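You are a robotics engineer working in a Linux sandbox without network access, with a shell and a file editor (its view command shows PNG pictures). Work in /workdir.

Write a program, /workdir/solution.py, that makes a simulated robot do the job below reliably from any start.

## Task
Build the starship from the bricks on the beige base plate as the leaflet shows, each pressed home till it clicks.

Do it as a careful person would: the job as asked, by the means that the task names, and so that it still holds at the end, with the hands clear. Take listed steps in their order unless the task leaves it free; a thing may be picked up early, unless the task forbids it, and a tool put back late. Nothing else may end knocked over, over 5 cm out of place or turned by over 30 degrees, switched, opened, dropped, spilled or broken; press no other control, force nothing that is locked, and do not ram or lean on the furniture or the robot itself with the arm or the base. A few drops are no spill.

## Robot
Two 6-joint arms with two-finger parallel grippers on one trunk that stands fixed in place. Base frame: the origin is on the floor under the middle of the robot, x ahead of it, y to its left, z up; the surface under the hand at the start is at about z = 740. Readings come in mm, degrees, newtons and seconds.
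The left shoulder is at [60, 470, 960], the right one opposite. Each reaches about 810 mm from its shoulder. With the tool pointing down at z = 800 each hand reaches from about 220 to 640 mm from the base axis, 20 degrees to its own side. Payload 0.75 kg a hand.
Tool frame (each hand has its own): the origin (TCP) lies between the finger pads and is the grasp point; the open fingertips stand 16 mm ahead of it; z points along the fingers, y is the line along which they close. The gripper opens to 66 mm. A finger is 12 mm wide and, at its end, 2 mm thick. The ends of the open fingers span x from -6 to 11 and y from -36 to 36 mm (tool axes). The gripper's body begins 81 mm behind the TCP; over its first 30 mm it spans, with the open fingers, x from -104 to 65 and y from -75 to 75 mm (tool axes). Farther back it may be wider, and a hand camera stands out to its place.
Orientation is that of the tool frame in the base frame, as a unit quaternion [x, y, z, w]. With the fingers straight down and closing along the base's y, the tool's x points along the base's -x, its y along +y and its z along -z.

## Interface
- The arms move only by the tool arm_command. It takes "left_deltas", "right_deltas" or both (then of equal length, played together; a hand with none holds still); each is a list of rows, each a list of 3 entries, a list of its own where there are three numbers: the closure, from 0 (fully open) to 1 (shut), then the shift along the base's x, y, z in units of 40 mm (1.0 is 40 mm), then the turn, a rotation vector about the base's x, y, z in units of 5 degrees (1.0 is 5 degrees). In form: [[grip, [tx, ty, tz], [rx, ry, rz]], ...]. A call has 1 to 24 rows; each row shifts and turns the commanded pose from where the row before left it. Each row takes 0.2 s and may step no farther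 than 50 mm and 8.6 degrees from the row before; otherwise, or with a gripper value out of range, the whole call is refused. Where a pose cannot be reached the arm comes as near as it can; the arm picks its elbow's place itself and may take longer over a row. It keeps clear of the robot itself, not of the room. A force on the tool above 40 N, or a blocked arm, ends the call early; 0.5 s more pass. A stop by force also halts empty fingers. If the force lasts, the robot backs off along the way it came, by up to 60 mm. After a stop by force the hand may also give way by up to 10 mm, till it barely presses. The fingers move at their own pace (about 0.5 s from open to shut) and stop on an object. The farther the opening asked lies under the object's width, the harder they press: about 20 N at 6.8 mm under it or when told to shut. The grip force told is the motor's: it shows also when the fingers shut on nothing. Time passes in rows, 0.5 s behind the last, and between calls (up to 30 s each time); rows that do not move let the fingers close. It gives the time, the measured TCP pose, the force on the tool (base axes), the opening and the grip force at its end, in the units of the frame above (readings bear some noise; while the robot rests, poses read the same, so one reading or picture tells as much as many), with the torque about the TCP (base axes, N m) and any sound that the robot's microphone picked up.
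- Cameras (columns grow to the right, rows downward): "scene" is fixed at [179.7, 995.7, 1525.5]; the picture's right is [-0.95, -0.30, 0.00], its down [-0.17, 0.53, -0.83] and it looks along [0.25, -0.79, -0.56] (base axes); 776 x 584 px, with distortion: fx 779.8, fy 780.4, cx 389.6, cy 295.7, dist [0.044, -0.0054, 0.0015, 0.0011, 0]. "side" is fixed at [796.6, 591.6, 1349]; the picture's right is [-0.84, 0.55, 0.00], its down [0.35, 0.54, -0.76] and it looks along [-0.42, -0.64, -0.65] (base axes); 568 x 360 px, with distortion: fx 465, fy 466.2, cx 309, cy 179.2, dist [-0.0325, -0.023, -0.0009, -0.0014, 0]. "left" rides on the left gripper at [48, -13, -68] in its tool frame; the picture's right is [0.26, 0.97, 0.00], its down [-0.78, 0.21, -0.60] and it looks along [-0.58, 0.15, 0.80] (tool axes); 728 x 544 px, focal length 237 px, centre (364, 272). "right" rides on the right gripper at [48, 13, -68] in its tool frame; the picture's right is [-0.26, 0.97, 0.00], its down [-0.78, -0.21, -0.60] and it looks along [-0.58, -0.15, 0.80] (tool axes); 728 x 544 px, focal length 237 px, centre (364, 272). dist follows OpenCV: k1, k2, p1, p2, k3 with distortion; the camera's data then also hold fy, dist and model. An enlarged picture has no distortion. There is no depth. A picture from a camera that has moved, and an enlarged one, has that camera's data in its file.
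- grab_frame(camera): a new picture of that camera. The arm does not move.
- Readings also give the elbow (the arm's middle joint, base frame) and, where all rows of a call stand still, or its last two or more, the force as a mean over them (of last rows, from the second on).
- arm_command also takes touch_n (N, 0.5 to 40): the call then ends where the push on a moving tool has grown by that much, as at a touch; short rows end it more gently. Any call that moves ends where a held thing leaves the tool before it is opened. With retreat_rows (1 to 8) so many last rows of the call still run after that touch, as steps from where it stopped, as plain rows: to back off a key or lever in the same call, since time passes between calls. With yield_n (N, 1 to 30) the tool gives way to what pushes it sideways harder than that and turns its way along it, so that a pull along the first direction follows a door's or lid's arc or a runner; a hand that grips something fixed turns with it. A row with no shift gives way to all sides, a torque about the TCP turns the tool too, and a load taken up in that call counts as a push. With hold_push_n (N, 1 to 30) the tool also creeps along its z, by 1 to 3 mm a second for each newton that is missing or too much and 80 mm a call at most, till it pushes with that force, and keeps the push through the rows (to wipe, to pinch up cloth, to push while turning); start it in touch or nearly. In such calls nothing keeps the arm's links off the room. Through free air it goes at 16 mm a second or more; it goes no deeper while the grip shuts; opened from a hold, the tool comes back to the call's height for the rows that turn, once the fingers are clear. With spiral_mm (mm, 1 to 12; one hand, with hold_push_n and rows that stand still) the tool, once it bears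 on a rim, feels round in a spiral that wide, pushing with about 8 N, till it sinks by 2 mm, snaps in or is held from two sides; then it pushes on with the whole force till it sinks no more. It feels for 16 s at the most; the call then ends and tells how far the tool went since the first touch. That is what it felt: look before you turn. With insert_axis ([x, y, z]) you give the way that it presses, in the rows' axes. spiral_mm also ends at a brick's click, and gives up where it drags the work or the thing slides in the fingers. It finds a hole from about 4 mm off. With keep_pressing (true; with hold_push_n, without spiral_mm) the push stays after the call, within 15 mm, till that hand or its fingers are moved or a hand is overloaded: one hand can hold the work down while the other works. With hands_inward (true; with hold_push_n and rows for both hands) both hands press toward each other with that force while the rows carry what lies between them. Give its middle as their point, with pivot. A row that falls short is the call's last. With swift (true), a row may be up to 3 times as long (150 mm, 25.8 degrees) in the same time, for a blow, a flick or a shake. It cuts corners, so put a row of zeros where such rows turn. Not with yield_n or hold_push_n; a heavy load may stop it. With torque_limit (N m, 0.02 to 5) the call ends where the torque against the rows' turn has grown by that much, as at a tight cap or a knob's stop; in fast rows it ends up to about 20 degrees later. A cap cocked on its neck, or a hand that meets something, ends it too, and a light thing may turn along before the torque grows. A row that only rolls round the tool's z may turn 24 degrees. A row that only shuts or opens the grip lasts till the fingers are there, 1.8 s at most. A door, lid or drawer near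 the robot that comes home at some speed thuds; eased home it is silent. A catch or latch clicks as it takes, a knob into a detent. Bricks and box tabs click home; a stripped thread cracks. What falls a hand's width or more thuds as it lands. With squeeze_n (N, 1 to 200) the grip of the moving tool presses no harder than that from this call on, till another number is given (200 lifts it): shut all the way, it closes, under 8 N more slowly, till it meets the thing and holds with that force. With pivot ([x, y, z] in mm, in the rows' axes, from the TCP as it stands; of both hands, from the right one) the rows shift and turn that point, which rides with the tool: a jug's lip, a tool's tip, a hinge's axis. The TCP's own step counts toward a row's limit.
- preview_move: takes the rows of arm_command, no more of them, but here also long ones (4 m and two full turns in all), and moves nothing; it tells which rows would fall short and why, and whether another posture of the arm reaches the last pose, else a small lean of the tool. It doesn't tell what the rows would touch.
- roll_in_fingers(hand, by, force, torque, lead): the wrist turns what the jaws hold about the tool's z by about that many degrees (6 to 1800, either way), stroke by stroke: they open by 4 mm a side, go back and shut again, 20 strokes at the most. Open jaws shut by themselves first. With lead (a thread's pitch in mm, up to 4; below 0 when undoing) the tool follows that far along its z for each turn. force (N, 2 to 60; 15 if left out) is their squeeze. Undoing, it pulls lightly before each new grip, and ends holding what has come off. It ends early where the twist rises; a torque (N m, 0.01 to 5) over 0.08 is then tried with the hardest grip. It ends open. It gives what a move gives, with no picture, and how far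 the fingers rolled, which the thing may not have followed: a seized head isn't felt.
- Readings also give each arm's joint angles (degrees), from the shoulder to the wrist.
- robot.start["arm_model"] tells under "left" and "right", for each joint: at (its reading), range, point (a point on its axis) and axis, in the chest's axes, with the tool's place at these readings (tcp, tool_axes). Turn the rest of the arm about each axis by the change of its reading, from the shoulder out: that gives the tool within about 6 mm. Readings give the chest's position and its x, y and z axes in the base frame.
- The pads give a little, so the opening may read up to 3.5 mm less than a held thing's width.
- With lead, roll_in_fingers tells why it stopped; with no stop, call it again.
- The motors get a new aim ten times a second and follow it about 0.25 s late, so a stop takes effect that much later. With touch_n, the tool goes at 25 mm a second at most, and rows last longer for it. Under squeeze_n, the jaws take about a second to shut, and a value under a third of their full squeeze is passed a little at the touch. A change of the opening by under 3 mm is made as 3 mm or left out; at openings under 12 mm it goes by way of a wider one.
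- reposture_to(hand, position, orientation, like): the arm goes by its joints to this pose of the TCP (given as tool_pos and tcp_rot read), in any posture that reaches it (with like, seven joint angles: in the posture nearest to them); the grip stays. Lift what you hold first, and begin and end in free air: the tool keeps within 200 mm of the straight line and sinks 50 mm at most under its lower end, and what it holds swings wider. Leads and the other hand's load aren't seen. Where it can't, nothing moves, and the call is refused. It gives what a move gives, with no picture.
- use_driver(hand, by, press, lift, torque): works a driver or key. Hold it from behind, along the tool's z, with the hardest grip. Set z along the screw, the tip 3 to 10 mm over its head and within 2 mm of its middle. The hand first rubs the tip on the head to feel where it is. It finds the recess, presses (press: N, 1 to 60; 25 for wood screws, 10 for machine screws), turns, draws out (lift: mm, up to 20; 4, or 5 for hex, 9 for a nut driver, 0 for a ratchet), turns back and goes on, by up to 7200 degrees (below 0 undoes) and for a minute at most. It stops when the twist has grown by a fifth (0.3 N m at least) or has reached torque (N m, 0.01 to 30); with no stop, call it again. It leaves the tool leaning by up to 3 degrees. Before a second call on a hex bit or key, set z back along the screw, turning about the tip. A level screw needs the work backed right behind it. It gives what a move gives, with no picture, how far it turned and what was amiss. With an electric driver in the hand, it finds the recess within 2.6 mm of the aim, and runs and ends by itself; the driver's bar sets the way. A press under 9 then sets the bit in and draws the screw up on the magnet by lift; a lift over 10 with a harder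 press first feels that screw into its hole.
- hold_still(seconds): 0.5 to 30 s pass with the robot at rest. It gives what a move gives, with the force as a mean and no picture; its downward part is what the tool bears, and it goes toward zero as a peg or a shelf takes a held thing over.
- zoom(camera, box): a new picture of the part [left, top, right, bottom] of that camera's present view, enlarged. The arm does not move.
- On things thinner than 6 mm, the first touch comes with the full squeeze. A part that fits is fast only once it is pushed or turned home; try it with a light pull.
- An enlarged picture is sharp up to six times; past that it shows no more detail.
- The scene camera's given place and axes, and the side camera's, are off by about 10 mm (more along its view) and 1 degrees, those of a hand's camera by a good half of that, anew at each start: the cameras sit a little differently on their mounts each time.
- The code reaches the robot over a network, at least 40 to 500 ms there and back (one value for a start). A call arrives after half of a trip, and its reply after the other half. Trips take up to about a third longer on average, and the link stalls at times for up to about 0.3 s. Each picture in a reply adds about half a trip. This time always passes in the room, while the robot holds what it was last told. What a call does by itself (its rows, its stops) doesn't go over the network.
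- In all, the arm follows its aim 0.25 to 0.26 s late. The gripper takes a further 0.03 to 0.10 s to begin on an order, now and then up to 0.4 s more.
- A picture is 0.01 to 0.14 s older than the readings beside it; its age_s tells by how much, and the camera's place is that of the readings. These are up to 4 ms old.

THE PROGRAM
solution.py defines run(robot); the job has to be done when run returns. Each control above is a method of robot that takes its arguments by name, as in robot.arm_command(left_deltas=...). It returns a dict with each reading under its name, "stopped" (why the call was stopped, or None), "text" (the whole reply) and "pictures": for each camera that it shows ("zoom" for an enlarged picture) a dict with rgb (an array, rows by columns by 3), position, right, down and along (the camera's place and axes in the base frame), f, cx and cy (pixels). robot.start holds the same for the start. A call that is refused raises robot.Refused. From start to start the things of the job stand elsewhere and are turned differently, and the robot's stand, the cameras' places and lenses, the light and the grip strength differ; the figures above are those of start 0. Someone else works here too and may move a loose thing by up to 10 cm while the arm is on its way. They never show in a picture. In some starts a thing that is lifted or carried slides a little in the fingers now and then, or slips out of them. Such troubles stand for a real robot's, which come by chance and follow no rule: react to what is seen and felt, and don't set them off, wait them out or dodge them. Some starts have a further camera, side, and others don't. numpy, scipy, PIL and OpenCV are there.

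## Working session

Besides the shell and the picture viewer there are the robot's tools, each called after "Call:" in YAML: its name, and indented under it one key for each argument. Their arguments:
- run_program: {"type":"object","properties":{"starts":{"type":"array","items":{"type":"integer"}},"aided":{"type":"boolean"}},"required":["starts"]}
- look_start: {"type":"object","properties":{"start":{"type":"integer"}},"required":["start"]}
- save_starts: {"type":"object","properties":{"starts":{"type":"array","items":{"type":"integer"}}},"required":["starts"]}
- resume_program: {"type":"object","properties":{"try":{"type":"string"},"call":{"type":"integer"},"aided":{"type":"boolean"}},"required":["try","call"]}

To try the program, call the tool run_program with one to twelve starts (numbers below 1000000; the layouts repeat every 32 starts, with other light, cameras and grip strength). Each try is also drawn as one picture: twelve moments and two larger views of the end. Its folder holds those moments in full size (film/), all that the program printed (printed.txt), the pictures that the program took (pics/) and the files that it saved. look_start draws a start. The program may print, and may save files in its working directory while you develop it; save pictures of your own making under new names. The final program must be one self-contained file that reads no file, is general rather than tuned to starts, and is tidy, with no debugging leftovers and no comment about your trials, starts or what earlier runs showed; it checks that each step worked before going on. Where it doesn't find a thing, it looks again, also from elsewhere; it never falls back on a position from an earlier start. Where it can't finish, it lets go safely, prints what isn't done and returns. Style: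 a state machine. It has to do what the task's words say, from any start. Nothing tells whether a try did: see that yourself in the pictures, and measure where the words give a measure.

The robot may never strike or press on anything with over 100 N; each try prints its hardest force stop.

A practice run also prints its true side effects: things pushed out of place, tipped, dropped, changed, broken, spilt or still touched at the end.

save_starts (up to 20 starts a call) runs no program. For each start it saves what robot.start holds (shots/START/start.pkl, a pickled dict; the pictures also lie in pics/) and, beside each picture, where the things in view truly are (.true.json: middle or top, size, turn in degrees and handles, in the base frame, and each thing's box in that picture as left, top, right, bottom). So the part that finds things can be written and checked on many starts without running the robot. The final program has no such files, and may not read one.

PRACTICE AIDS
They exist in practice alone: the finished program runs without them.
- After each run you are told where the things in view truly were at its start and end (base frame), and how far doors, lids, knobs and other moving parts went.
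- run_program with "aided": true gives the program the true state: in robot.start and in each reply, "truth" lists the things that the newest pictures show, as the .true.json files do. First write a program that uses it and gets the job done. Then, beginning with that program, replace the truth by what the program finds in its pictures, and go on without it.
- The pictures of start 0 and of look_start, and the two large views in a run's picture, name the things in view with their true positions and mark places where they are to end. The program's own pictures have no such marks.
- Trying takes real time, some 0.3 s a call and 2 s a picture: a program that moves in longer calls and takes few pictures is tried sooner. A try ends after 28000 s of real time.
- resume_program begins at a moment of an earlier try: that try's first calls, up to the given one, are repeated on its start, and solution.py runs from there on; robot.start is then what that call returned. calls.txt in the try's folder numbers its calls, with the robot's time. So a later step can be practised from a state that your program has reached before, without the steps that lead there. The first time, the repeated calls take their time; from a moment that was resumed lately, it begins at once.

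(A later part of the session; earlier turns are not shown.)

Call:
run_program:
  starts: [41,44,33,47,54,58,0,45,50,43,2,21]
  aided: true

```text
start 41: the program ran to its end; ended at 1826 s after 1337 calls; force stops 2, the hardest at 53 N; side effects: none; picture: runs/032_start41/film.png
truly, at the start (base frame, mm): beige base plate middle [471.0, -144.0, 751.0], turned -85.0 degrees; dark grey two-by-four brick middle [557.0, -309.0, 755.0], turned -1.0 degrees; dark grey two-by-four brick middle [375.0, -449.0, 755.0], turned -102.0 degrees; white two-by-three sloped brick middle [287.0, -163.0, 746.0], turned 117.0 degrees; white two-by-four brick middle [603.0, -138.0, 755.0], turned -176.0 degrees; white two-by-four brick middle [422.0, -282.0, 755.0], turned 161.0 degrees; red two-by-two sloped brick middle [444.0, 32.0, 755.0], turned 9.0 degrees; red two-by-two sloped brick middle [338.0, -248.0, 743.0], turned 82.0 degrees; grey two-by-six brick middle [594.0, -72.0, 755.0], turned 136.0 degrees; grey two-by-six brick middle [512.0, 14.0, 755.0], turned 169.0 degrees; black two-by-two brick middle [425.0, 66.0, 755.0], turned -87.0 degrees; white two-by-three brick middle [454.0, -482.0, 746.0], turned -110.0 degrees; white two-by-two sloped brick middle [303.0, -109.0, 746.0], turned -39.0 degrees; black round brick middle [611.0, -176.0, 755.0], turned 112.0 degrees; black round brick middle [482.0, 67.0, 755.0], turned 134.0 degrees; red two-by-four brick middle [351.0, -72.0, 755.0], turned 91.0 degrees
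truly, at the end (base frame, mm): beige base plate middle [470.0, -143.0, 751.0], turned -85.0 degrees; dark grey two-by-four brick middle [478.0, -143.0, 758.0], turned 5.0 degrees; dark grey two-by-four brick middle [446.0, -146.0, 758.0], turned -175.0 degrees; white two-by-three sloped brick middle [506.0, -140.0, 758.0], turned 5.0 degrees; white two-by-four brick middle [443.0, -106.0, 758.0], turned -175.0 degrees; white two-by-four brick middle [449.0, -185.0, 758.0], turned -175.0 degrees; red two-by-two sloped brick middle [466.0, -104.0, 758.0], turned 5.0 degrees; red two-by-two sloped brick middle [451.0, -105.0, 777.0], turned 5.0 degrees; grey two-by-six brick middle [456.0, -169.0, 767.0], turned 95.0 degrees; grey two-by-six brick middle [452.0, -121.0, 767.0], turned 95.0 degrees; black two-by-two brick middle [438.0, -146.0, 767.0], turned -85.0 degrees; white two-by-three brick middle [474.0, -143.0, 767.0], turned -175.0 degrees; white two-by-two sloped brick middle [494.0, -141.0, 767.0], turned 5.0 degrees; black round brick middle [441.0, -186.0, 767.0], turned 95.0 degrees; black round brick middle [435.0, -106.0, 767.0], turned 95.0 degrees; red two-by-four brick middle [454.0, -145.0, 777.0], turned 5.0 degrees
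built 19 t=1826 real=4010 grasp=30 missed=0 set_down=10 dropped=0 lost=2 search=0 regrip=0 land=22 hook=63 level=21 press=21 tamp=19 stop=2

start 44: the program ran to its end; ended at 2540 s after 1509 calls; force stops 0; side effects: none; picture: runs/032_start44/film.png
truly, at the start (base frame, mm): beige base plate middle [465.0, -85.0, 751.0], turned -88.0 degrees; dark grey two-by-four brick middle [344.0, -347.0, 755.0], turned 79.0 degrees; dark grey two-by-four brick middle [333.0, -401.0, 751.0], turned -114.0 degrees; white two-by-three sloped brick middle [302.0, -292.0, 746.0], turned 145.0 degrees; white two-by-four brick middle [287.0, -25.0, 746.0], turned -10.0 degrees; white two-by-four brick middle [463.0, -460.0, 746.0], turned 119.0 degrees; red two-by-two sloped brick middle [432.0, 79.0, 755.0], turned -92.0 degrees; red two-by-two sloped brick middle [373.0, -423.0, 743.0], turned 146.0 degrees; grey two-by-six brick middle [584.0, -133.0, 755.0], turned 153.0 degrees; grey two-by-six brick middle [494.0, 69.0, 755.0], turned -25.0 degrees; black two-by-two brick middle [441.0, 113.0, 755.0], turned 162.0 degrees; white two-by-three brick middle [590.0, -313.0, 755.0], turned -131.0 degrees; white two-by-two sloped brick middle [440.0, 270.0, 746.0], turned 13.0 degrees; black round brick middle [375.0, -63.0, 755.0], turned 69.0 degrees; black round brick middle [510.0, 111.0, 755.0], turned -100.0 degrees; red two-by-four brick middle [351.0, -8.0, 755.0], turned -165.0 degrees
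truly, at the end (base frame, mm): beige base plate middle [460.0, -71.0, 751.0], turned -93.0 degrees; dark grey two-by-four brick middle [436.0, -70.0, 758.0], turned -3.0 degrees; dark grey two-by-four brick middle [468.0, -71.0, 758.0], turned 177.0 degrees; white two-by-three sloped brick middle [496.0, -73.0, 758.0], turned -3.0 degrees; white two-by-four brick middle [438.0, -30.0, 758.0], turned -3.0 degrees; white two-by-four brick middle [434.0, -110.0, 758.0], turned 177.0 degrees; red two-by-two sloped brick middle [442.0, -110.0, 777.0], turned -3.0 degrees; red two-by-two sloped brick middle [446.0, -30.0, 777.0], turned -3.0 degrees; grey two-by-six brick middle [443.0, -94.0, 767.0], turned 87.0 degrees; grey two-by-six brick middle [445.0, -46.0, 767.0], turned -93.0 degrees; black two-by-two brick middle [428.0, -69.0, 767.0], turned 87.0 degrees; white two-by-three brick middle [464.0, -71.0, 767.0], turned 177.0 degrees; white two-by-two sloped brick middle [484.0, -72.0, 767.0], turned -3.0 degrees; black round brick middle [426.0, -109.0, 767.0], turned -3.0 degrees; black round brick middle [430.0, -30.0, 768.0], turned 177.0 degrees; red two-by-four brick middle [444.0, -70.0, 777.0], turned 177.0 degrees
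built 18 t=2540 real=6660 grasp=31 missed=0 set_down=13 dropped=0 lost=2 search=6 regrip=2 land=31 hook=84 level=25 press=18 tamp=9 stop=0

start 33: the program ran to its end; ended at 1844 s after 1181 calls; force stops 1, the hardest at 40 N; side effects: none; picture: runs/032_start33/film.png
truly, at the start (base frame, mm): beige base plate middle [451.0, 19.0, 751.0], turned 87.0 degrees; dark grey two-by-four brick middle [294.0, 147.0, 746.0], turned 47.0 degrees; dark grey two-by-four brick middle [422.0, 151.0, 755.0], turned 43.0 degrees; white two-by-three sloped brick middle [599.0, 13.0, 755.0], turned 11.0 degrees; white two-by-four brick middle [374.0, -249.0, 755.0], turned -133.0 degrees; white two-by-four brick middle [347.0, -203.0, 755.0], turned 155.0 degrees; red two-by-two sloped brick middle [429.0, 224.0, 755.0], turned -92.0 degrees; red two-by-two sloped brick middle [540.0, 113.0, 755.0], turned 15.0 degrees; grey two-by-six brick middle [419.0, -173.0, 755.0], turned 82.0 degrees; grey two-by-six brick middle [483.0, 220.0, 755.0], turned 87.0 degrees; black two-by-two brick middle [427.0, 271.0, 755.0], turned -90.0 degrees; white two-by-three brick middle [435.0, -302.0, 746.0], turned -25.0 degrees; white two-by-two sloped brick middle [325.0, 59.0, 748.0], turned 141.0 degrees; black round brick middle [555.0, -119.0, 755.0], turned -3.0 degrees; black round brick middle [459.0, 287.0, 755.0], turned -159.0 degrees; red two-by-four brick middle [551.0, 154.0, 755.0], turned 15.0 degrees
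truly, at the end (base frame, mm): beige base plate middle [449.0, 21.0, 751.0], turned 88.0 degrees; dark grey two-by-four brick middle [425.0, 21.0, 758.0], turned 178.0 degrees; dark grey two-by-four brick middle [457.0, 20.0, 758.0], turned -2.0 degrees; white two-by-three sloped brick middle [429.0, 21.0, 787.0], turned -2.0 degrees; white two-by-four brick middle [424.0, -19.0, 758.0], turned 178.0 degrees; white two-by-four brick middle [426.0, 61.0, 758.0], turned -2.0 degrees; red two-by-two sloped brick middle [448.0, -19.0, 758.0], turned -2.0 degrees; red two-by-two sloped brick middle [432.0, -19.0, 777.0], turned -2.0 degrees; grey two-by-six brick middle [432.0, -3.0, 767.0], turned 88.0 degrees; grey two-by-six brick middle [434.0, 45.0, 767.0], turned 88.0 degrees; black two-by-two brick middle [417.0, 22.0, 767.0], turned -92.0 degrees; white two-by-three brick middle [453.0, 20.0, 767.0], turned 178.0 degrees; white two-by-two sloped brick middle [473.0, 20.0, 767.0], turned -2.0 degrees; black round brick middle [416.0, -18.0, 768.0], turned -2.0 degrees; black round brick middle [418.0, 62.0, 767.0], turned 178.0 degrees; red two-by-four brick middle [433.0, 21.0, 777.0], turned -2.0 degrees
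built 19 t=1843 real=4234 grasp=29 missed=0 set_down=10 dropped=0 lost=0 search=1 regrip=0 land=20 hook=50 level=20 press=20 tamp=12 stop=1

start 47: the program ran to its end; ended at 2001 s after 1209 calls; force stops 0; side effects: none; picture: runs/032_start47/film.png
truly, at the start (base frame, mm): beige base plate middle [504.0, -76.0, 751.0], turned 81.0 degrees; dark grey two-by-four brick middle [498.0, -252.0, 755.0], turned 157.0 degrees; dark grey two-by-four brick middle [443.0, -393.0, 746.0], turned -131.0 degrees; white two-by-three sloped brick middle [385.0, -199.0, 755.0], turned 33.0 degrees; white two-by-four brick middle [306.0, -3.0, 746.0], turned -93.0 degrees; white two-by-four brick middle [332.0, -298.0, 752.0], turned -137.0 degrees; red two-by-two sloped brick middle [429.0, 124.0, 755.0], turned -92.0 degrees; red two-by-two sloped brick middle [339.0, -66.0, 755.0], turned -165.0 degrees; grey two-by-six brick middle [333.0, 53.0, 753.0], turned 47.0 degrees; grey two-by-six brick middle [483.0, 120.0, 755.0], turned 87.0 degrees; black two-by-two brick middle [449.0, 191.0, 755.0], turned -81.0 degrees; white two-by-three brick middle [379.0, -397.0, 746.0], turned 159.0 degrees; white two-by-two sloped brick middle [303.0, -84.0, 746.0], turned 133.0 degrees; black round brick middle [370.0, -146.0, 755.0], turned 154.0 degrees; black round brick middle [437.0, 157.0, 755.0], turned 173.0 degrees; red two-by-four brick middle [295.0, 149.0, 746.0], turned -91.0 degrees
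truly, at the end (base frame, mm): beige base plate middle [497.0, -91.0, 751.0], turned 81.0 degrees; dark grey two-by-four brick middle [498.0, -83.0, 758.0], turned -99.0 degrees; dark grey two-by-four brick middle [493.0, -114.0, 758.0], turned -99.0 degrees; white two-by-three sloped brick middle [502.0, -55.0, 758.0], turned 81.0 degrees; white two-by-four brick middle [533.0, -120.0, 758.0], turned -98.0 degrees; white two-by-four brick middle [454.0, -108.0, 758.0], turned -98.0 degrees; red two-by-two sloped brick middle [537.0, -97.0, 758.0], turned 81.0 degrees; red two-by-two sloped brick middle [457.0, -85.0, 758.0], turned 81.0 degrees; grey two-by-six brick middle [471.0, -103.0, 767.0], turned -9.0 degrees; grey two-by-six brick middle [518.0, -110.0, 767.0], turned -9.0 degrees; black two-by-two brick middle [492.0, -122.0, 767.0], turned -9.0 degrees; white two-by-three brick middle [498.0, -87.0, 767.0], turned -98.0 degrees; white two-by-two sloped brick middle [501.0, -67.0, 767.0], turned 82.0 degrees; black round brick middle [453.0, -116.0, 767.0], turned 171.0 degrees; black round brick middle [532.0, -128.0, 767.0], turned -99.0 degrees; red two-by-four brick middle [495.0, -106.0, 777.0], turned -99.0 degrees
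built 19 t=2000 real=4997 grasp=34 missed=1 set_down=14 dropped=0 lost=1 search=0 regrip=0 land=19 hook=48 level=19 press=19 tamp=11 stop=0

start 54: the program ran to its end; ended at 1885 s after 1223 calls; force stops 3, the hardest at 54 N; side effects: none; picture: runs/032_start54/film.png
truly, at the start (base frame, mm): beige base plate middle [514.0, -92.0, 751.0], turned -179.0 degrees; dark grey two-by-four brick middle [339.0, -407.0, 755.0], turned 161.0 degrees; dark grey two-by-four brick middle [352.0, -50.0, 755.0], turned 106.0 degrees; white two-by-three sloped brick middle [558.0, -414.0, 755.0], turned 143.0 degrees; white two-by-four brick middle [504.0, -410.0, 755.0], turned 174.0 degrees; white two-by-four brick middle [320.0, -160.0, 748.0], turned -78.0 degrees; red two-by-two sloped brick middle [444.0, 0.0, 755.0], turned -133.0 degrees; red two-by-two sloped brick middle [534.0, -226.0, 755.0], turned 22.0 degrees; grey two-by-six brick middle [578.0, -196.0, 755.0], turned 61.0 degrees; grey two-by-six brick middle [483.0, 20.0, 755.0], turned 87.0 degrees; black two-by-two brick middle [448.0, 66.0, 755.0], turned -85.0 degrees; white two-by-three brick middle [591.0, -249.0, 755.0], turned -63.0 degrees; white two-by-two sloped brick middle [566.0, 98.0, 755.0], turned 168.0 degrees; black round brick middle [282.0, -175.0, 746.0], turned 5.0 degrees; black round brick middle [415.0, 71.0, 755.0], turned -8.0 degrees; red two-by-four brick middle [457.0, 243.0, 746.0], turned 39.0 degrees
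truly, at the end (base frame, mm): beige base plate middle [513.0, -73.0, 751.0], turned 173.0 degrees; dark grey two-by-four brick middle [489.0, -70.0, 758.0], turned 173.0 degrees; dark grey two-by-four brick middle [521.0, -74.0, 758.0], turned -7.0 degrees; white two-by-three sloped brick middle [549.0, -77.0, 758.0], turned -7.0 degrees; white two-by-four brick middle [484.0, -110.0, 758.0], turned 173.0 degrees; white two-by-four brick middle [494.0, -30.0, 758.0], turned 173.0 degrees; red two-by-two sloped brick middle [492.0, -111.0, 777.0], turned -7.0 degrees; red two-by-two sloped brick middle [508.0, -113.0, 758.0], turned -7.0 degrees; grey two-by-six brick middle [494.0, -95.0, 767.0], turned 83.0 degrees; grey two-by-six brick middle [500.0, -47.0, 767.0], turned 83.0 degrees; black two-by-two brick middle [481.0, -69.0, 767.0], turned -97.0 degrees; white two-by-three brick middle [517.0, -73.0, 767.0], turned -7.0 degrees; white two-by-two sloped brick middle [537.0, -76.0, 768.0], turned -7.0 degrees; black round brick middle [477.0, -109.0, 767.0], turned -7.0 degrees; black round brick middle [486.0, -29.0, 767.0], turned -97.0 degrees; red two-by-four brick middle [497.0, -71.0, 777.0], turned 173.0 degrees
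built 19 t=1884 real=4412 grasp=27 missed=0 set_down=7 dropped=0 lost=1 search=0 regrip=0 land=20 hook=53 level=20 press=20 tamp=24 stop=3

start 58: the program ran to its end; ended at 1679 s after 1207 calls; force stops 0; side effects: none; picture: runs/032_start58/film.png
truly, at the start (base frame, mm): beige base plate middle [447.0, 68.0, 751.0], turned 176.0 degrees; dark grey two-by-four brick middle [404.0, -99.0, 755.0], turned 45.0 degrees; dark grey two-by-four brick middle [605.0, 42.0, 755.0], turned -177.0 degrees; white two-by-three sloped brick middle [305.0, -182.0, 746.0], turned 47.0 degrees; white two-by-four brick middle [566.0, -123.0, 755.0], turned -2.0 degrees; white two-by-four brick middle [538.0, -279.0, 752.0], turned -99.0 degrees; red two-by-two sloped brick middle [441.0, 214.0, 755.0], turned -94.0 degrees; red two-by-two sloped brick middle [298.0, -14.0, 746.0], turned -2.0 degrees; grey two-by-six brick middle [388.0, -274.0, 753.0], turned -146.0 degrees; grey two-by-six brick middle [495.0, 209.0, 755.0], turned 86.0 degrees; black two-by-two brick middle [461.0, 280.0, 755.0], turned -118.0 degrees; white two-by-three brick middle [297.0, -128.0, 746.0], turned 0.0 degrees; white two-by-two sloped brick middle [634.0, 256.0, 748.0], turned -53.0 degrees; black round brick middle [305.0, 149.0, 746.0], turned -13.0 degrees; black round brick middle [494.0, 277.0, 755.0], turned 93.0 degrees; red two-by-four brick middle [544.0, 249.0, 755.0], turned 157.0 degrees
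truly, at the end (base frame, mm): beige base plate middle [457.0, 60.0, 751.0], turned 176.0 degrees; dark grey two-by-four brick middle [433.0, 61.0, 758.0], turned 176.0 degrees; dark grey two-by-four brick middle [465.0, 59.0, 758.0], turned 176.0 degrees; white two-by-three sloped brick middle [493.0, 58.0, 758.0], turned -4.0 degrees; white two-by-four brick middle [430.0, 21.0, 758.0], turned -4.0 degrees; white two-by-four brick middle [435.0, 101.0, 758.0], turned 176.0 degrees; red two-by-two sloped brick middle [459.0, 100.0, 758.0], turned -4.0 degrees; red two-by-two sloped brick middle [454.0, 20.0, 758.0], turned -4.0 degrees; grey two-by-six brick middle [439.0, 37.0, 767.0], turned -94.0 degrees; grey two-by-six brick middle [442.0, 85.0, 767.0], turned 86.0 degrees; black two-by-two brick middle [425.0, 62.0, 767.0], turned -94.0 degrees; white two-by-three brick middle [461.0, 60.0, 767.0], turned 176.0 degrees; white two-by-two sloped brick middle [481.0, 58.0, 767.0], turned -4.0 degrees; black round brick middle [427.0, 102.0, 767.0], turned -3.0 degrees; black round brick middle [422.0, 22.0, 767.0], turned 86.0 degrees; red two-by-four brick middle [441.0, 61.0, 777.0], turned 176.0 degrees
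built 19 t=1679 real=4030 grasp=28 missed=0 set_down=9 dropped=0 lost=0 search=0 regrip=0 land=22 hook=66 level=20 press=19 tamp=14 stop=0

start 0: the program ran to its end; ended at 2029 s after 1234 calls; force stops 1, the hardest at 42 N; side effects: none; picture: runs/032_start0/film.png
truly, at the start (base frame, mm): beige base plate middle [450.0, 104.0, 751.0], turned 63.0 degrees; dark grey two-by-four brick middle [354.0, -260.0, 755.0], turned -74.0 degrees; dark grey two-by-four brick middle [499.0, -225.0, 755.0], turned 4.0 degrees; white two-by-three sloped brick middle [582.0, -1.0, 755.0], turned -33.0 degrees; white two-by-four brick middle [325.0, 52.0, 751.0], turned 133.0 degrees; white two-by-four brick middle [303.0, -51.0, 746.0], turned 133.0 degrees; red two-by-two sloped brick middle [432.0, 213.0, 755.0], turned 6.0 degrees; red two-by-two sloped brick middle [335.0, -333.0, 746.0], turned 66.0 degrees; grey two-by-six brick middle [548.0, -109.0, 755.0], turned -44.0 degrees; grey two-by-six brick middle [483.0, 220.0, 755.0], turned 87.0 degrees; black two-by-two brick middle [427.0, 271.0, 755.0], turned -90.0 degrees; white two-by-three brick middle [283.0, -154.0, 746.0], turned 157.0 degrees; white two-by-two sloped brick middle [472.0, -32.0, 755.0], turned 172.0 degrees; black round brick middle [468.0, -151.0, 755.0], turned 102.0 degrees; black round brick middle [458.0, 268.0, 755.0], turned 19.0 degrees; red two-by-four brick middle [304.0, 151.0, 746.0], turned -113.0 degrees
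truly, at the end (base frame, mm): beige base plate middle [445.0, 91.0, 751.0], turned 70.0 degrees; dark grey two-by-four brick middle [453.0, 88.0, 758.0], turned 160.0 degrees; dark grey two-by-four brick middle [423.0, 99.0, 758.0], turned 160.0 degrees; white two-by-three sloped brick middle [582.0, -1.0, 755.0], turned -33.0 degrees; white two-by-four brick middle [409.0, 62.0, 758.0], turned 160.0 degrees; white two-by-four brick middle [437.0, 137.0, 758.0], turned 160.0 degrees; red two-by-two sloped brick middle [459.0, 128.0, 758.0], turned -20.0 degrees; red two-by-two sloped brick middle [335.0, -333.0, 746.0], turned 66.0 degrees; grey two-by-six brick middle [439.0, 119.0, 767.0], turned -110.0 degrees; grey two-by-six brick middle [422.0, 74.0, 767.0], turned 70.0 degrees; black two-by-two brick middle [415.0, 102.0, 767.0], turned -110.0 degrees; white two-by-three brick middle [449.0, 89.0, 767.0], turned -20.0 degrees; white two-by-two sloped brick middle [468.0, 83.0, 767.0], turned -20.0 degrees; black round brick middle [401.0, 64.0, 767.0], turned 160.0 degrees; black round brick middle [429.0, 139.0, 767.0], turned -20.0 degrees; red two-by-four brick middle [430.0, 96.0, 777.0], turned -20.0 degrees
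EXC inspect ne 2595, in _
    if t - PROGRESS[1] > (380 if n else 700): raise RuntimeError('no progress')
                                              ^^^^^^^^^^^^^^^^^^^^^^^^^^^^^^^^^
RuntimeError: no progress

CRASH er, self, *a, **k)
                                 ~^^^^^^^^^^^^^^^^^^^^^^
  File "solution.py", line 2595, in _
    if t - PROGRESS[1] > (380 if n else 700): raise RuntimeError('no progress')
                                              ^^^^^^^^^^^^^^^^^^^^^^^^^^^^^^^^^
RuntimeError: no progress

built 15 t=2028 real=4339 grasp=23 missed=0 set_down=8 dropped=0 lost=1 search=0 regrip=0 land=18 hook=54 level=17 press=15 tamp=22 stop=1

start 45: the program ran to its end; ended at 1554 s after 954 calls; force stops 0; side effects: courier is still touched; picture: runs/032_start45/film.png
truly, at the start (base frame, mm): beige base plate middle [467.0, -60.0, 751.0], turned -102.0 degrees; dark grey two-by-four brick middle [340.0, -38.0, 755.0], turned -11.0 degrees; dark grey two-by-four brick middle [636.0, 65.0, 746.0], turned 90.0 degrees; white two-by-three sloped brick middle [287.0, -265.0, 746.0], turned -47.0 degrees; white two-by-four brick middle [530.0, -251.0, 755.0], turned 87.0 degrees; white two-by-four brick middle [585.0, -178.0, 755.0], turned 82.0 degrees; red two-by-two sloped brick middle [429.0, 124.0, 755.0], turned -92.0 degrees; red two-by-two sloped brick middle [281.0, -216.0, 746.0], turned -19.0 degrees; grey two-by-six brick middle [303.0, -119.0, 746.0], turned -85.0 degrees; grey two-by-six brick middle [483.0, 120.0, 755.0], turned 87.0 degrees; black two-by-two brick middle [427.0, 171.0, 755.0], turned -90.0 degrees; white two-by-three brick middle [533.0, -307.0, 755.0], turned -31.0 degrees; white two-by-two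 sloped brick middle [517.0, 160.0, 755.0], turned -99.0 degrees; black round brick middle [324.0, -386.0, 746.0], turned -85.0 degrees; black round brick middle [480.0, 188.0, 755.0], turned 95.0 degrees; red two-by-four brick middle [554.0, 40.0, 755.0], turned -175.0 degrees
truly, at the end (base frame, mm): beige base plate middle [447.0, -101.0, 980.0], turned -100.0 degrees; dark grey two-by-four brick middle [442.0, -126.0, 977.0], turned 80.0 degrees; dark grey two-by-four brick middle [447.0, -96.0, 989.0], turned 80.0 degrees; white two-by-three sloped brick middle [452.0, -70.0, 999.0], turned 80.0 degrees; white two-by-four brick middle [403.0, -119.0, 977.0], turned 80.0 degrees; white two-by-four brick middle [482.0, -132.0, 977.0], turned 80.0 degrees; red two-by-two sloped brick middle [429.0, 124.0, 755.0], turned -92.0 degrees; red two-by-two sloped brick middle [407.0, -97.0, 986.0], turned 80.0 degrees; grey two-by-six brick middle [467.0, -125.0, 989.0], turned -10.0 degrees; grey two-by-six brick middle [419.0, -117.0, 989.0], turned -10.0 degrees; black two-by-two brick middle [441.0, -136.0, 984.0], turned -100.0 degrees; white two-by-three brick middle [446.0, -103.0, 996.0], turned 80.0 degrees; white two-by-two sloped brick middle [449.0, -85.0, 1003.0], turned 80.0 degrees; black round brick middle [401.0, -130.0, 984.0], turned -10.0 degrees; black round brick middle [480.0, -143.0, 984.0], turned 80.0 degrees; red two-by-four brick middle [554.0, 40.0, 755.0], turned -175.0 degrees
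EXC approach            ~^^^^^^^^^^^^^^^^^^^^^^
  File "solution.py", line 2589, in _
    if r is None: raise RuntimeError('plate lost')
                  ^^^^^^^^^^^^^^^^^^^^^^^^^^^^^^^^
RuntimeError: plate lost

CRASH py", line 2439, in g
    def g(self, *a, **k): return f(inner, self, *a, **k)
                                 ~^^^^^^^^^^^^^^^^^^^^^^
  File "solution.py", line 2589, in _
    if r is None: raise RuntimeError('plate lost')
                  ^^^^^^^^^^^^^^^^^^^^^^^^^^^^^^^^
RuntimeError: plate lost

built 13 t=1553 real=4030 grasp=23 missed=0 set_down=9 dropped=0 lost=0 search=1 regrip=0 land=16 hook=38 level=15 press=14 tamp=9 stop=0

start 50: the program ran to its end; ended at 1776 s after 1252 calls; force stops 2, the hardest at 48 N; side effects: none; picture: runs/032_start50/film.png
truly, at the start (base frame, mm): beige base plate middle [527.0, -29.0, 751.0], turned 88.0 degrees; dark grey two-by-four brick middle [466.0, -376.0, 746.0], turned 93.0 degrees; dark grey two-by-four brick middle [615.0, -138.0, 755.0], turned 23.0 degrees; white two-by-three sloped brick middle [347.0, -91.0, 746.0], turned -81.0 degrees; white two-by-four brick middle [373.0, 27.0, 748.0], turned 80.0 degrees; white two-by-four brick middle [344.0, 18.0, 746.0], turned 145.0 degrees; red two-by-two sloped brick middle [479.0, 174.0, 755.0], turned -92.0 degrees; red two-by-two sloped brick middle [455.0, -301.0, 755.0], turned 127.0 degrees; grey two-by-six brick middle [558.0, -375.0, 746.0], turned 160.0 degrees; grey two-by-six brick middle [521.0, 183.0, 755.0], turned 110.0 degrees; black two-by-two brick middle [484.0, 243.0, 755.0], turned -10.0 degrees; white two-by-three brick middle [375.0, -353.0, 746.0], turned 40.0 degrees; white two-by-two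 sloped brick middle [414.0, -55.0, 755.0], turned -151.0 degrees; black round brick middle [438.0, -3.0, 755.0], turned -96.0 degrees; black round brick middle [530.0, 238.0, 755.0], turned 95.0 degrees; red two-by-four brick middle [340.0, 208.0, 746.0], turned 111.0 degrees
truly, at the end (base frame, mm): beige base plate middle [517.0, -61.0, 751.0], turned 79.0 degrees; dark grey two-by-four brick middle [518.0, -53.0, 758.0], turned -101.0 degrees; dark grey two-by-four brick middle [512.0, -84.0, 758.0], turned 79.0 degrees; white two-by-three sloped brick middle [524.0, -25.0, 758.0], turned 79.0 degrees; white two-by-four brick middle [551.0, -92.0, 758.0], turned -101.0 degrees; white two-by-four brick middle [473.0, -77.0, 758.0], turned -101.0 degrees; red two-by-two sloped brick middle [556.0, -68.0, 758.0], turned 79.0 degrees; red two-by-two sloped brick middle [477.0, -53.0, 758.0], turned 79.0 degrees; grey two-by-six brick middle [490.0, -72.0, 767.0], turned 169.0 degrees; grey two-by-six brick middle [537.0, -81.0, 767.0], turned -11.0 degrees; black two-by-two brick middle [511.0, -92.0, 767.0], turned -11.0 degrees; white two-by-three brick middle [517.0, -57.0, 767.0], turned 79.0 degrees; white two-by-two sloped brick middle [521.0, -37.0, 767.0], turned 79.0 degrees; black round brick middle [471.0, -84.0, 767.0], turned -101.0 degrees; black round brick middle [550.0, -100.0, 767.0], turned 169.0 degrees; red two-by-four brick middle [514.0, -76.0, 777.0], turned 79.0 degrees
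built 19 t=1775 real=3831 grasp=31 missed=0 set_down=12 dropped=0 lost=0 search=0 regrip=0 land=19 hook=58 level=19 press=19 tamp=15 stop=2

start 43: the program ran to its end; ended at 1891 s after 1292 calls; force stops 0; side effects: none; picture: runs/032_start43/film.png
truly, at the start (base frame, mm): beige base plate middle [480.0, -116.0, 751.0], turned -46.0 degrees; dark grey two-by-four brick middle [338.0, -292.0, 746.0], turned -179.0 degrees; dark grey two-by-four brick middle [346.0, -58.0, 746.0], turned 172.0 degrees; white two-by-three sloped brick middle [375.0, -303.0, 752.0], turned 12.0 degrees; white two-by-four brick middle [622.0, -299.0, 755.0], turned -29.0 degrees; white two-by-four brick middle [417.0, -417.0, 752.0], turned -146.0 degrees; red two-by-two sloped brick middle [479.0, 74.0, 755.0], turned -92.0 degrees; red two-by-two sloped brick middle [599.0, -197.0, 755.0], turned 156.0 degrees; grey two-by-six brick middle [625.0, -83.0, 755.0], turned -37.0 degrees; grey two-by-six brick middle [533.0, 70.0, 755.0], turned 87.0 degrees; black two-by-two brick middle [477.0, 122.0, 755.0], turned -90.0 degrees; white two-by-three brick middle [366.0, -110.0, 746.0], turned 150.0 degrees; white two-by-two sloped brick middle [564.0, 17.0, 755.0], turned 43.0 degrees; black round brick middle [350.0, -341.0, 746.0], turned 144.0 degrees; black round brick middle [520.0, 125.0, 755.0], turned -178.0 degrees; red two-by-four brick middle [390.0, 34.0, 755.0], turned 70.0 degrees
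truly, at the end (base frame, mm): beige base plate middle [480.0, -107.0, 751.0], turned -46.0 degrees; dark grey two-by-four brick middle [463.0, -124.0, 758.0], turned -136.0 degrees; dark grey two-by-four brick middle [486.0, -102.0, 758.0], turned -136.0 degrees; white two-by-three sloped brick middle [466.0, -121.0, 787.0], turned 44.0 degrees; white two-by-four brick middle [435.0, -95.0, 758.0], turned 44.0 degrees; white two-by-four brick middle [491.0, -153.0, 758.0], turned -136.0 degrees; red two-by-two sloped brick middle [496.0, -147.0, 777.0], turned 44.0 degrees; red two-by-two sloped brick middle [441.0, -90.0, 777.0], turned 44.0 degrees; grey two-by-six brick middle [452.0, -101.0, 767.0], turned -46.0 degrees; grey two-by-six brick middle [485.0, -136.0, 767.0], turned -46.0 degrees; black two-by-two brick middle [457.0, -129.0, 767.0], turned -136.0 degrees; white two-by-three brick middle [483.0, -105.0, 767.0], turned -136.0 degrees; white two-by-two sloped brick middle [498.0, -91.0, 767.0], turned 44.0 degrees; black round brick middle [485.0, -158.0, 767.0], turned 134.0 degrees; black round brick middle [430.0, -100.0, 767.0], turned 134.0 degrees; red two-by-four brick middle [469.0, -118.0, 777.0], turned 44.0 degrees
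built 19 t=1890 real=4775 grasp=30 missed=0 set_down=11 dropped=0 lost=1 search=0 regrip=0 land=25 hook=82 level=22 press=20 tamp=10 stop=0

start 2: the program ran to its end; ended at 715 s after 266 calls; force stops 0; side effects: courier is still touched; picture: runs/032_start2/film.png
truly, at the start (base frame, mm): beige base plate middle [504.0, 32.0, 751.0], turned -106.0 degrees; dark grey two-by-four brick middle [665.0, 140.0, 752.0], turned -56.0 degrees; dark grey two-by-four brick middle [636.0, -96.0, 755.0], turned 94.0 degrees; white two-by-three sloped brick middle [533.0, -259.0, 755.0], turned 84.0 degrees; white two-by-four brick middle [404.0, 54.0, 755.0], turned -3.0 degrees; white two-by-four brick middle [466.0, -93.0, 755.0], turned 81.0 degrees; red two-by-two sloped brick middle [494.0, 176.0, 755.0], turned 132.0 degrees; red two-by-two sloped brick middle [604.0, -20.0, 755.0], turned 100.0 degrees; grey two-by-six brick middle [437.0, -384.0, 746.0], turned 174.0 degrees; grey two-by-six brick middle [533.0, 170.0, 755.0], turned 87.0 degrees; black two-by-two brick middle [495.0, 237.0, 755.0], turned 155.0 degrees; white two-by-three brick middle [586.0, -253.0, 755.0], turned 160.0 degrees; white two-by-two sloped brick middle [562.0, 299.0, 755.0], turned 98.0 degrees; black round brick middle [598.0, -87.0, 755.0], turned -118.0 degrees; black round brick middle [530.0, 238.0, 755.0], turned 95.0 degrees; red two-by-four brick middle [345.0, 219.0, 746.0], turned 143.0 degrees
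truly, at the end (base frame, mm): beige base plate middle [504.0, 32.0, 751.0], turned -106.0 degrees; dark grey two-by-four brick middle [665.0, 140.0, 752.0], turned -56.0 degrees; dark grey two-by-four brick middle [419.0, -28.0, 780.0], turned 106.0 degrees; white two-by-three sloped brick middle [533.0, -259.0, 755.0], turned 84.0 degrees; white two-by-four brick middle [404.0, 54.0, 755.0], turned -3.0 degrees; white two-by-four brick middle [466.0, -93.0, 755.0], turned 81.0 degrees; red two-by-two sloped brick middle [494.0, 176.0, 755.0], turned 132.0 degrees; red two-by-two sloped brick middle [604.0, -20.0, 755.0], turned 100.0 degrees; grey two-by-six brick middle [437.0, -384.0, 746.0], turned 174.0 degrees; grey two-by-six brick middle [533.0, 170.0, 755.0], turned 87.0 degrees; black two-by-two brick middle [495.0, 237.0, 755.0], turned 155.0 degrees; white two-by-three brick middle [586.0, -253.0, 755.0], turned 160.0 degrees; white two-by-two sloped brick middle [562.0, 299.0, 755.0], turned 98.0 degrees; black round brick middle [598.0, -87.0, 755.0], turned -118.0 degrees; black round brick middle [530.0, 238.0, 755.0], turned 95.0 degrees; red two-by-four brick middle [345.0, 219.0, 746.0], turned 143.0 degrees
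EXC approach ne 2595, in _
    if t - PROGRESS[1] > (380 if n else 700): raise RuntimeError('no progress')
                                              ^^^^^^^^^^^^^^^^^^^^^^^^^^^^^^^^^
RuntimeError: no progress

CRASH er, self, *a, **k)
                                 ~^^^^^^^^^^^^^^^^^^^^^^
  File "solution.py", line 2595, in _
    if t - PROGRESS[1] > (380 if n else 700): raise RuntimeError('no progress')
                                              ^^^^^^^^^^^^^^^^^^^^^^^^^^^^^^^^^
RuntimeError: no progress

built 0 t=714 real=1098 grasp=2 missed=0 set_down=1 dropped=0 lost=0 search=1 regrip=0 land=0 hook=0 level=0 press=0 tamp=0 stop=0

start 21: the program ran to its end; ended at 2620 s after 1423 calls; force stops 1, the hardest at 46 N; side effects: none; picture: runs/032_start21/film.png
truly, at the start (base frame, mm): beige base plate middle [425.0, 204.0, 751.0], turned -157.0 degrees; dark grey two-by-four brick middle [557.0, 284.0, 755.0], turned -81.0 degrees; dark grey two-by-four brick middle [299.0, 177.0, 746.0], turned -32.0 degrees; white two-by-three sloped brick middle [430.0, -78.0, 755.0], turned -156.0 degrees; white two-by-four brick middle [324.0, -220.0, 746.0], turned 101.0 degrees; white two-by-four brick middle [436.0, -1.0, 755.0], turned 69.0 degrees; red two-by-two sloped brick middle [420.0, 329.0, 755.0], turned 17.0 degrees; red two-by-two sloped brick middle [355.0, 94.0, 755.0], turned -30.0 degrees; grey two-by-six brick middle [600.0, 181.0, 755.0], turned -1.0 degrees; grey two-by-six brick middle [483.0, 320.0, 755.0], turned 87.0 degrees; black two-by-two brick middle [427.0, 371.0, 755.0], turned -90.0 degrees; white two-by-three brick middle [468.0, -150.0, 755.0], turned 179.0 degrees; white two-by-two sloped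 brick middle [619.0, 251.0, 746.0], turned -166.0 degrees; black round brick middle [306.0, -75.0, 746.0], turned -151.0 degrees; black round brick middle [480.0, 388.0, 755.0], turned 95.0 degrees; red two-by-four brick middle [502.0, 553.0, 746.0], turned -115.0 degrees
truly, at the end (base frame, mm): beige base plate middle [440.0, 198.0, 751.0], turned -163.0 degrees; dark grey two-by-four brick middle [432.0, 221.0, 758.0], turned -73.0 degrees; dark grey two-by-four brick middle [442.0, 190.0, 758.0], turned -73.0 degrees; white two-by-three sloped brick middle [430.0, -78.0, 755.0], turned -156.0 degrees; white two-by-four brick middle [394.0, 209.0, 758.0], turned 107.0 degrees; white two-by-four brick middle [471.0, 233.0, 758.0], turned 107.0 degrees; red two-by-two sloped brick middle [478.0, 210.0, 758.0], turned -73.0 degrees; red two-by-two sloped brick middle [401.0, 186.0, 758.0], turned -73.0 degrees; grey two-by-six brick middle [412.0, 206.0, 767.0], turned 17.0 degrees; grey two-by-six brick middle [458.0, 220.0, 767.0], turned -163.0 degrees; black two-by-two brick middle [430.0, 228.0, 767.0], turned -163.0 degrees; white two-by-two sloped brick middle [447.0, 175.0, 767.0], turned -73.0 degrees; black round brick middle [392.0, 216.0, 767.0], turned 108.0 degrees; black round brick middle [468.0, 240.0, 767.0], turned 17.0 degrees; red two-by-four brick middle [435.0, 213.0, 777.0], turned 108.0 degrees; light blue two-by-two sloped brick middle [442.0, 190.0, 777.0], turned -72.0 degrees
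built 18 t=2620 real=5530 grasp=26 missed=0 set_down=8 dropped=0 lost=2 search=1 regrip=1 land=26 hook=70 level=23 press=20 tamp=25 stop=1
```

```bash
cd /workdir; python3 dev/summ.py 032_start44 032_start0 032_start45 032_start2 032_start21 | cut -c1-220
```

```text
== 032_start44 grip ['32.7']
 107 t 246 LAY_OUT  cost 1.3 missing []
 109 t 257 dk 2x4           2 r c0.6  t0   T0 LT0hhhv 15 |0.70| TAMP 24*~ |-0.21|
 157 t 330 dk 2x4           2 r c12.5 t-12  SET_DOWN
 173 t 361 dk 2x4           2 r c1.5  t4   T5 LT5hhv 15 21 |0.56| TAMP 24*~ |0.03|
 222 t 434 white 2x3S       3 r c5.3  t9   T10 LT10hhhv~v L PRY 8T9(LOST)T9 LT9hhhhh LT8hhhhh LT2hhhv~v L REGRIP SET_DOWN PRY 8
 340 t 597 white 2x3S       3 r c7.3  t9   T10 LT10hhhhhv L PRY 8T9hhhhhv* 15 |2.41|
 410 t 693 white 2x4        4 r c0.4  t0   T0 LT0hhhv 15 21 |1.08| TAMP 24*~ |-0.08|
 462 t 763 white 2x4        4 r c4.1  t10  T9 LT9hv 15 21 |0.94| TAMP 24*~ |-0.24|
 506 t 823 red 2x2S         5 r c0.4  t0   T0 LT0hv* 15 |-0.76|
 538 t 871 red 2x2S         5 l c11.6 t0    SET_DOWN
 558 t 911 red 2x2S         5 r c6.0  t15  T13 LT13v L PRY 8T13hv~v L PRY 8T13hv~v L PRY 8T12hv~v~v L PRY 8T13 L REGRIP SET_DOWN
 659 t1058 red 2x2S         5 r c9.9  t15  T13 LT13hv 15* 21 DRAG |-0.42|
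 697 t1119 grey 2x6         6 l c8.7  t9    SET_DOWN
 719 t1163 grey 2x6         6 r c4.6  t14  T14 LT14hv 15 21 |0.82| TAMP 24*~ |0.13|
 765 t1229 grey 2x6         6 r c12.3 t25   SET_DOWN
 782 t1261 grey 2x6         6 r c0.5  t0   T0 LT0v 15 |0.64| TAMP 24*~ |0.22|
 822 t1317 white 2x3        7 r c1.8  t4   T5 LT5v 15 21 |3.88| TAMP 24*~ |2.80|
 865 t1383 black 2x2        7 l c10.1 t0    SET_DOWN
 887 t1424 black 2x2        7 r c6.0  t10  T9 LT10hhhv* 15 |-0.70|
 928 t1484 white 2x2S       8 l c9.0  t0    SET_DOWN
 946 t1519 white 2x2S       8 r c4.4  t15  T14 LT14hhv~v~v 15* 21 |0.77|
 988 t1580 black round      9 r c2.2  t4   T4 LT4hhv 15 21 |0.99| TAMP 24*~ |1.01|
1037 t1654 black round      9 l c11.0 t9    SET_DOWN
1058 t1693 black round      9 r c5.4  t9   T9 LT9hhhv 15* 21 |0.74|
1100 t1751 red 2x4         10 r c0.6  t0   T0 LT0hv 15 21 |0.60| TAMP 24*~ |-0.20|
1150 t1823 blue 2x2S       11 l c8.8  t0    SET_DOWN
1169 t1860 blue 2x2S       11 r c2.7  t9   T9 LT9hv 15* 21 |3.10|
1205 t1914 red 2x2S        12 l c7.3  t0    SET_DOWN
1227 t1959 red 2x2S        12 r c2.6  t4   T4 LT4hv* 15 |0.67|
1257 t2007 red 2x2S        12 r c32.7 t-29 tw14  SET_DOWN
1273 t2034 LOST 
1288 t2077 red 2x2S        12 r c29.3 t-30  SET_DOWN
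1303 t2102 LOST 
1316 t2139 red 2x2S        12 r c4.1  t10  T8 LT8hhv 15* 21 |-0.24|
1351 t2188 SEARCH 
1381 t2251 SEARCH 
1413 t2324 SEARCH 
1445 t2396 SEARCH 
1477 t2467 SEARCH 
1507 t2532 SEARCH 
1507 t2532 FINISH 
== 032_start0 grip ['19.8']
 108 t 242 LAY_OUT  cost 0.5 missing []
 112 t 255 dk 2x4           2 r c7.1  t0    SET_DOWN
 134 t 297 dk 2x4           2 l c0.7  t0   T0 LT0hv 15 21 |1.45| TAMP 24*~ |0.41|
 186 t 367 dk 2x4           2 r c11.4 t-4   SET_DOWN
 206 t 407 dk 2x4           2 l c1.4  t5   T5 LT5hhv 15 21 |1.68| TAMP 24*~ |0.37|
 254 t 470 white 2x3S       3 l c2.8  t10  T8 LT8hhhhv 15 21 |1.65| TAMP 24*~ |0.28|
 312 t 544 white 2x4        4 l c1.3  t13  T0 LT0hv 15 DRAG |0.61| TAMP 24*~ |-0.13|
 355 t 600 white 2x4        4 l c2.6  t10  T9 LT9hhhv 15 21 |1.01| TAMP 24~* 33 |-0.20|
 409 t 669 red 2x2S         5 l c0.3  t0   T0 LT0hhhhh LT0hhv 15 |-0.26| TAMP 24*~ |-0.27|
 477 t 754 red 2x2S         5 l c4.2  t10  T8 LT8hhhv 15 21 |-0.14| TAMP* 24 |-0.12|
 528 t 819 grey 2x6         6 l c0.7  t0   T0 LT0hv 15 |1.14| TAMP 24*~ |0.20|
 577 t 888 grey 2x6         6 r c11.0 t15   SET_DOWN
 600 t 927 grey 2x6         6 l c2.6  t4   T5 LT5hhhv~v~v L PRY 8T6hv~v~v L PRY 8T8hv 15 21 |1.08| TAMP 24*~ |0.12|
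 699 t1053 black 2x2        7 l c3.3  t0   T0 LT0hv 15* 21 |2.96|
 734 t1100 white 2x3        7 r c8.4  t0    SET_DOWN
 754 t1138 white 2x3        7 l c1.7  t5   T4 LT4hhv 15 |1.91| TAMP* 24 |1.66|
 800 t1203 white 2x2S       8 r c13.0 t19   SET_DOWN
 819 t1239 white 2x2S       8 l c2.5  t10  T8 LT8hv 15 21{pop} |0.50| TAMP 24*~ |0.20| TAMP 33!~ |0.05| TAMP 24~ |0.33| TAMP 24~ |0.42| TAMP 24~ |0.35| TAMP 24~ |0.26| TAMP 24~ |0.08| TAMP 24~ |0.48| TAMP
 939 t1416 black round      9 l c2.4  t0   T0 LT0hhv 15 |1.39| TAMP 24*~ |0.76|
 987 t1483 black round      9 r c9.5  t0    SET_DOWN
1006 t1520 black round      9 l c3.7  t4   T4 LT4hhv* 15 |1.32| TAMP 24~ 33~ |0.39|
1053 t1589 red 2x4         10 l c1.4  t5   T3 LT3hv 15 21 |1.25| TAMP 24*~ |0.05|
1100 t1652 blue 2x2S       11 l c47.4 t34  tw14  SET_DOWN
1119 t1688 blue 2x2S       11 r c35.2 t-35 tw14  SET_DOWN
1135 t1714 LOST 
== 032_start45 grip ['33.5']
 108 t 243 LAY_OUT  cost 2.1 missing []
 110 t 251 dk 2x4           2 r c1.5  t0   T0 LT0hv 15 21 |1.24| TAMP* 24 |0.21|
 155 t 317 dk 2x4           2 l c59.7 t40  tw45  SET_DOWN
 171 t 344 SEARCH 
 213 t 441 dk 2x4           2 r c17.4 t19   SET_DOWN
 230 t 471 dk 2x4           2 r c4.3  t10  T9 LT9hhv 15 21 |1.17| TAMP 24*~ |-0.42|
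 277 t 535 white 2x3S       3 r c13.1 t15  T13 LT13hv 15 21 |3.07| TAMP* 24 |3.36|
 321 t 595 white 2x4        4 r c0.4  t0   T0 LT0hv 15 21 |1.11| TAMP 24*~ |-0.03|
 367 t 654 white 2x4        4 r c7.4  t15  T13 LT13hhv 15 21 DRAG |0.84| TAMP 24*~ |-0.33|
 421 t 727 red 2x2S         5 r c2.5  t5   T4 LT4hhv 15 L PRY 8*T4hhv* 15 |-0.41|
 479 t 807 red 2x2S         5 l c11.2 t0    SET_DOWN
 497 t 841 red 2x2S         5 r c5.4  t15  T14 LT14hv* 15 |-0.54|
 529 t 890 grey 2x6         6 l c7.8  t0    SET_DOWN
 547 t 924 grey 2x6         6 r c2.2  t5   T5 LT5hv 15 21 |0.63| TAMP 24*~ |-0.06|
 595 t 986 grey 2x6         6 r c32.8 t-24  SET_DOWN
 612 t1018 grey 2x6         6 r c22.5 t-29  SET_DOWN
 629 t1050 grey 2x6         6 r c3.6  t10  T9 LT9hv 15 21 |1.32| TAMP 24*~ |0.01|
 679 t1114 white 2x3        7 r c3.0  t9   T9 LT9hhv 15 21 |1.93| TAMP 24*~ |1.30|
 728 t1182 black 2x2        7 l c10.3 t0    SET_DOWN
 746 t1216 black 2x2        7 r c4.4  t10  T9 LT9hv* 15 |0.02|
 778 t1265 white 2x2S       8 l c11.2 t0    SET_DOWN
 802 t1307 white 2x2S       8 r c5.0  t15  T14 LT14hhhv 15 21 |2.48| TAMP 24*~ |1.03|
 851 t1377 black round      9 r c3.3  t0   T0 LT0hv 15 21* |0.15|
 888 t1428 black round      9 l c9.7  t0    SET_DOWN
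 906 t1463 black round      9 r c3.8  t10  T9 LT9hhv~v~v L PRY 8T7(LOST)T-8(LOST)
== 032_start2 grip ['28.6']
 126 t 313 SEARCH 
 235 t 652 LAY_OUT  cost 3.9 missing ['blue 2x2 slope']
 237 t 663 dk 2x4           2 r c37.0 t40  tw45  SET_DOWN
 257 t 701 dk 2x4           2 l c6.8  t20  T20
== 032_start21 grip ['33.3']
 147 t 398 SEARCH 
 177 t 465 LAY_OUT  cost 0.1 missing []
 179 t 474 LOST 
 189 t 500 dk 2x4           2 l c0.1  t0   T0 LT0hv 15 |0.76| TAMP 24*~ |-0.04|
 231 t 568 dk 2x4           2 l c0.4  t0   T0 LT0hv 15 21 |1.16| TAMP 24*~ |0.19|
 280 t 645 white 2x3S       3 l c0.3  t0   T0 LT0hhv 15 DRAG |3.66| TAMP* 24 |2.69|
 328 t 727 white 2x4        4 r c7.3  t0    SET_DOWN
 348 t 771 white 2x4        4 l c1.5  t0   T0 LT0hv 15 21 |1.11| TAMP 24*~ |0.09|
 396 t 851 white 2x4        4 r c9.0  t14   SET_DOWN
 416 t 892 white 2x4        4 l c0.5  t0   T0 LT0hv 15 21 |1.19| TAMP 24*~ |0.25|
 461 t 964 red 2x2S         5 l c0.1  t0   T0 LT0hhhv 15 21 L PRY 8T0hhhv 15* 21 |-0.90|
 529 t1068 red 2x2S         5 l c0.2  t0   T0 LT0hhv 15 21 L PRY 8{pop}T0hhv 15* 21 DRAG |-0.81| TAMP 24~ 33~ |-0.72| TAMP 33~! 46 |-0.86| TAMP 24~ |-0.58| TAMP 24~ |-0.97| TAMP 24~ |-0.50| TAMP 24~ |-1.07| TAMP 24~ |-0.
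 680 t1318 grey 2x6         6 l c0.6  t0   T0 LT0hhv 15 |0.84| TAMP 24*~ |0.04|
 727 t1395 grey 2x6         6 l c7.1  t15  T14 LT13hv 15 |1.74| TAMP 24*~ |0.09|
 770 t1466 black 2x2        7 l c2.5  t0   T0 LT0hhv 15 21* |-0.12| TAMP 24~ 33~ |-0.54|
 821 t1551 white 2x3        7 r c7.2  t0    SET_DOWN
 841 t1595 white 2x3        7 l c1.3  t0   T0 LT0hhv 15 21 |2.50| TAMP* 24 |1.35|
 888 t1671 white 2x2S       8 l c10.3 t-10 T-8 LT-8hv~v L PRY 8T-8hv~v~v L PRY 8T-7hhhhh LT-7hhhhh LT-7hv~v~v L REGRIP SET_DOWN PRY 8
1013 t1867 white 2x2S       8 l c3.9  t0   T0 LT0hv~v~v 15 21 |2.89| TAMP 24*~ |3.44|
1063 t1950 black round      9 l c2.3  t0   T-1 LT-1hv 15* 21 |-0.25| TAMP 24~ 33~ |-0.32|
1109 t2034 black round      9 r c31.1 t-35  SET_DOWN
1129 t2079 black round      9 l c20.6 t19   SET_DOWN
1147 t2119 LOST 
1153 t2136 black round      9 l c2.1  t0   T0 LT0hv 15* 21 |-0.06| TAMP 24~ 33~ |-0.39|
1198 t2215 red 2x4         10 l c0.3  t0   T0 LT0hv 15 |0.80| TAMP 24*~ |-0.19|
1241 t2292 blue 2x2S       11 l c89.3! t-10  SET_DOWN
1260 t2332 blue 2x2S       11 l c18.4 t19   SET_DOWN
1277 t2364 blue 2x2S       11 l c0.6  t0   T0 LT0hhhv 15* 21 |0.49| TAMP 24~ 33~ |2.28|
1330 t2454 red 2x2S        12 l c1.6  t0   T0 LT0hv 15 21 |0.60| TAMP* 24 |0.55|
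1374 t2527 red 2x2S        12 l c3.3  t0   T1 LT1hv 15* 21 |0.85| TAMP 24~ 33~ |0.24|
1421 t2612 FINISH 
```

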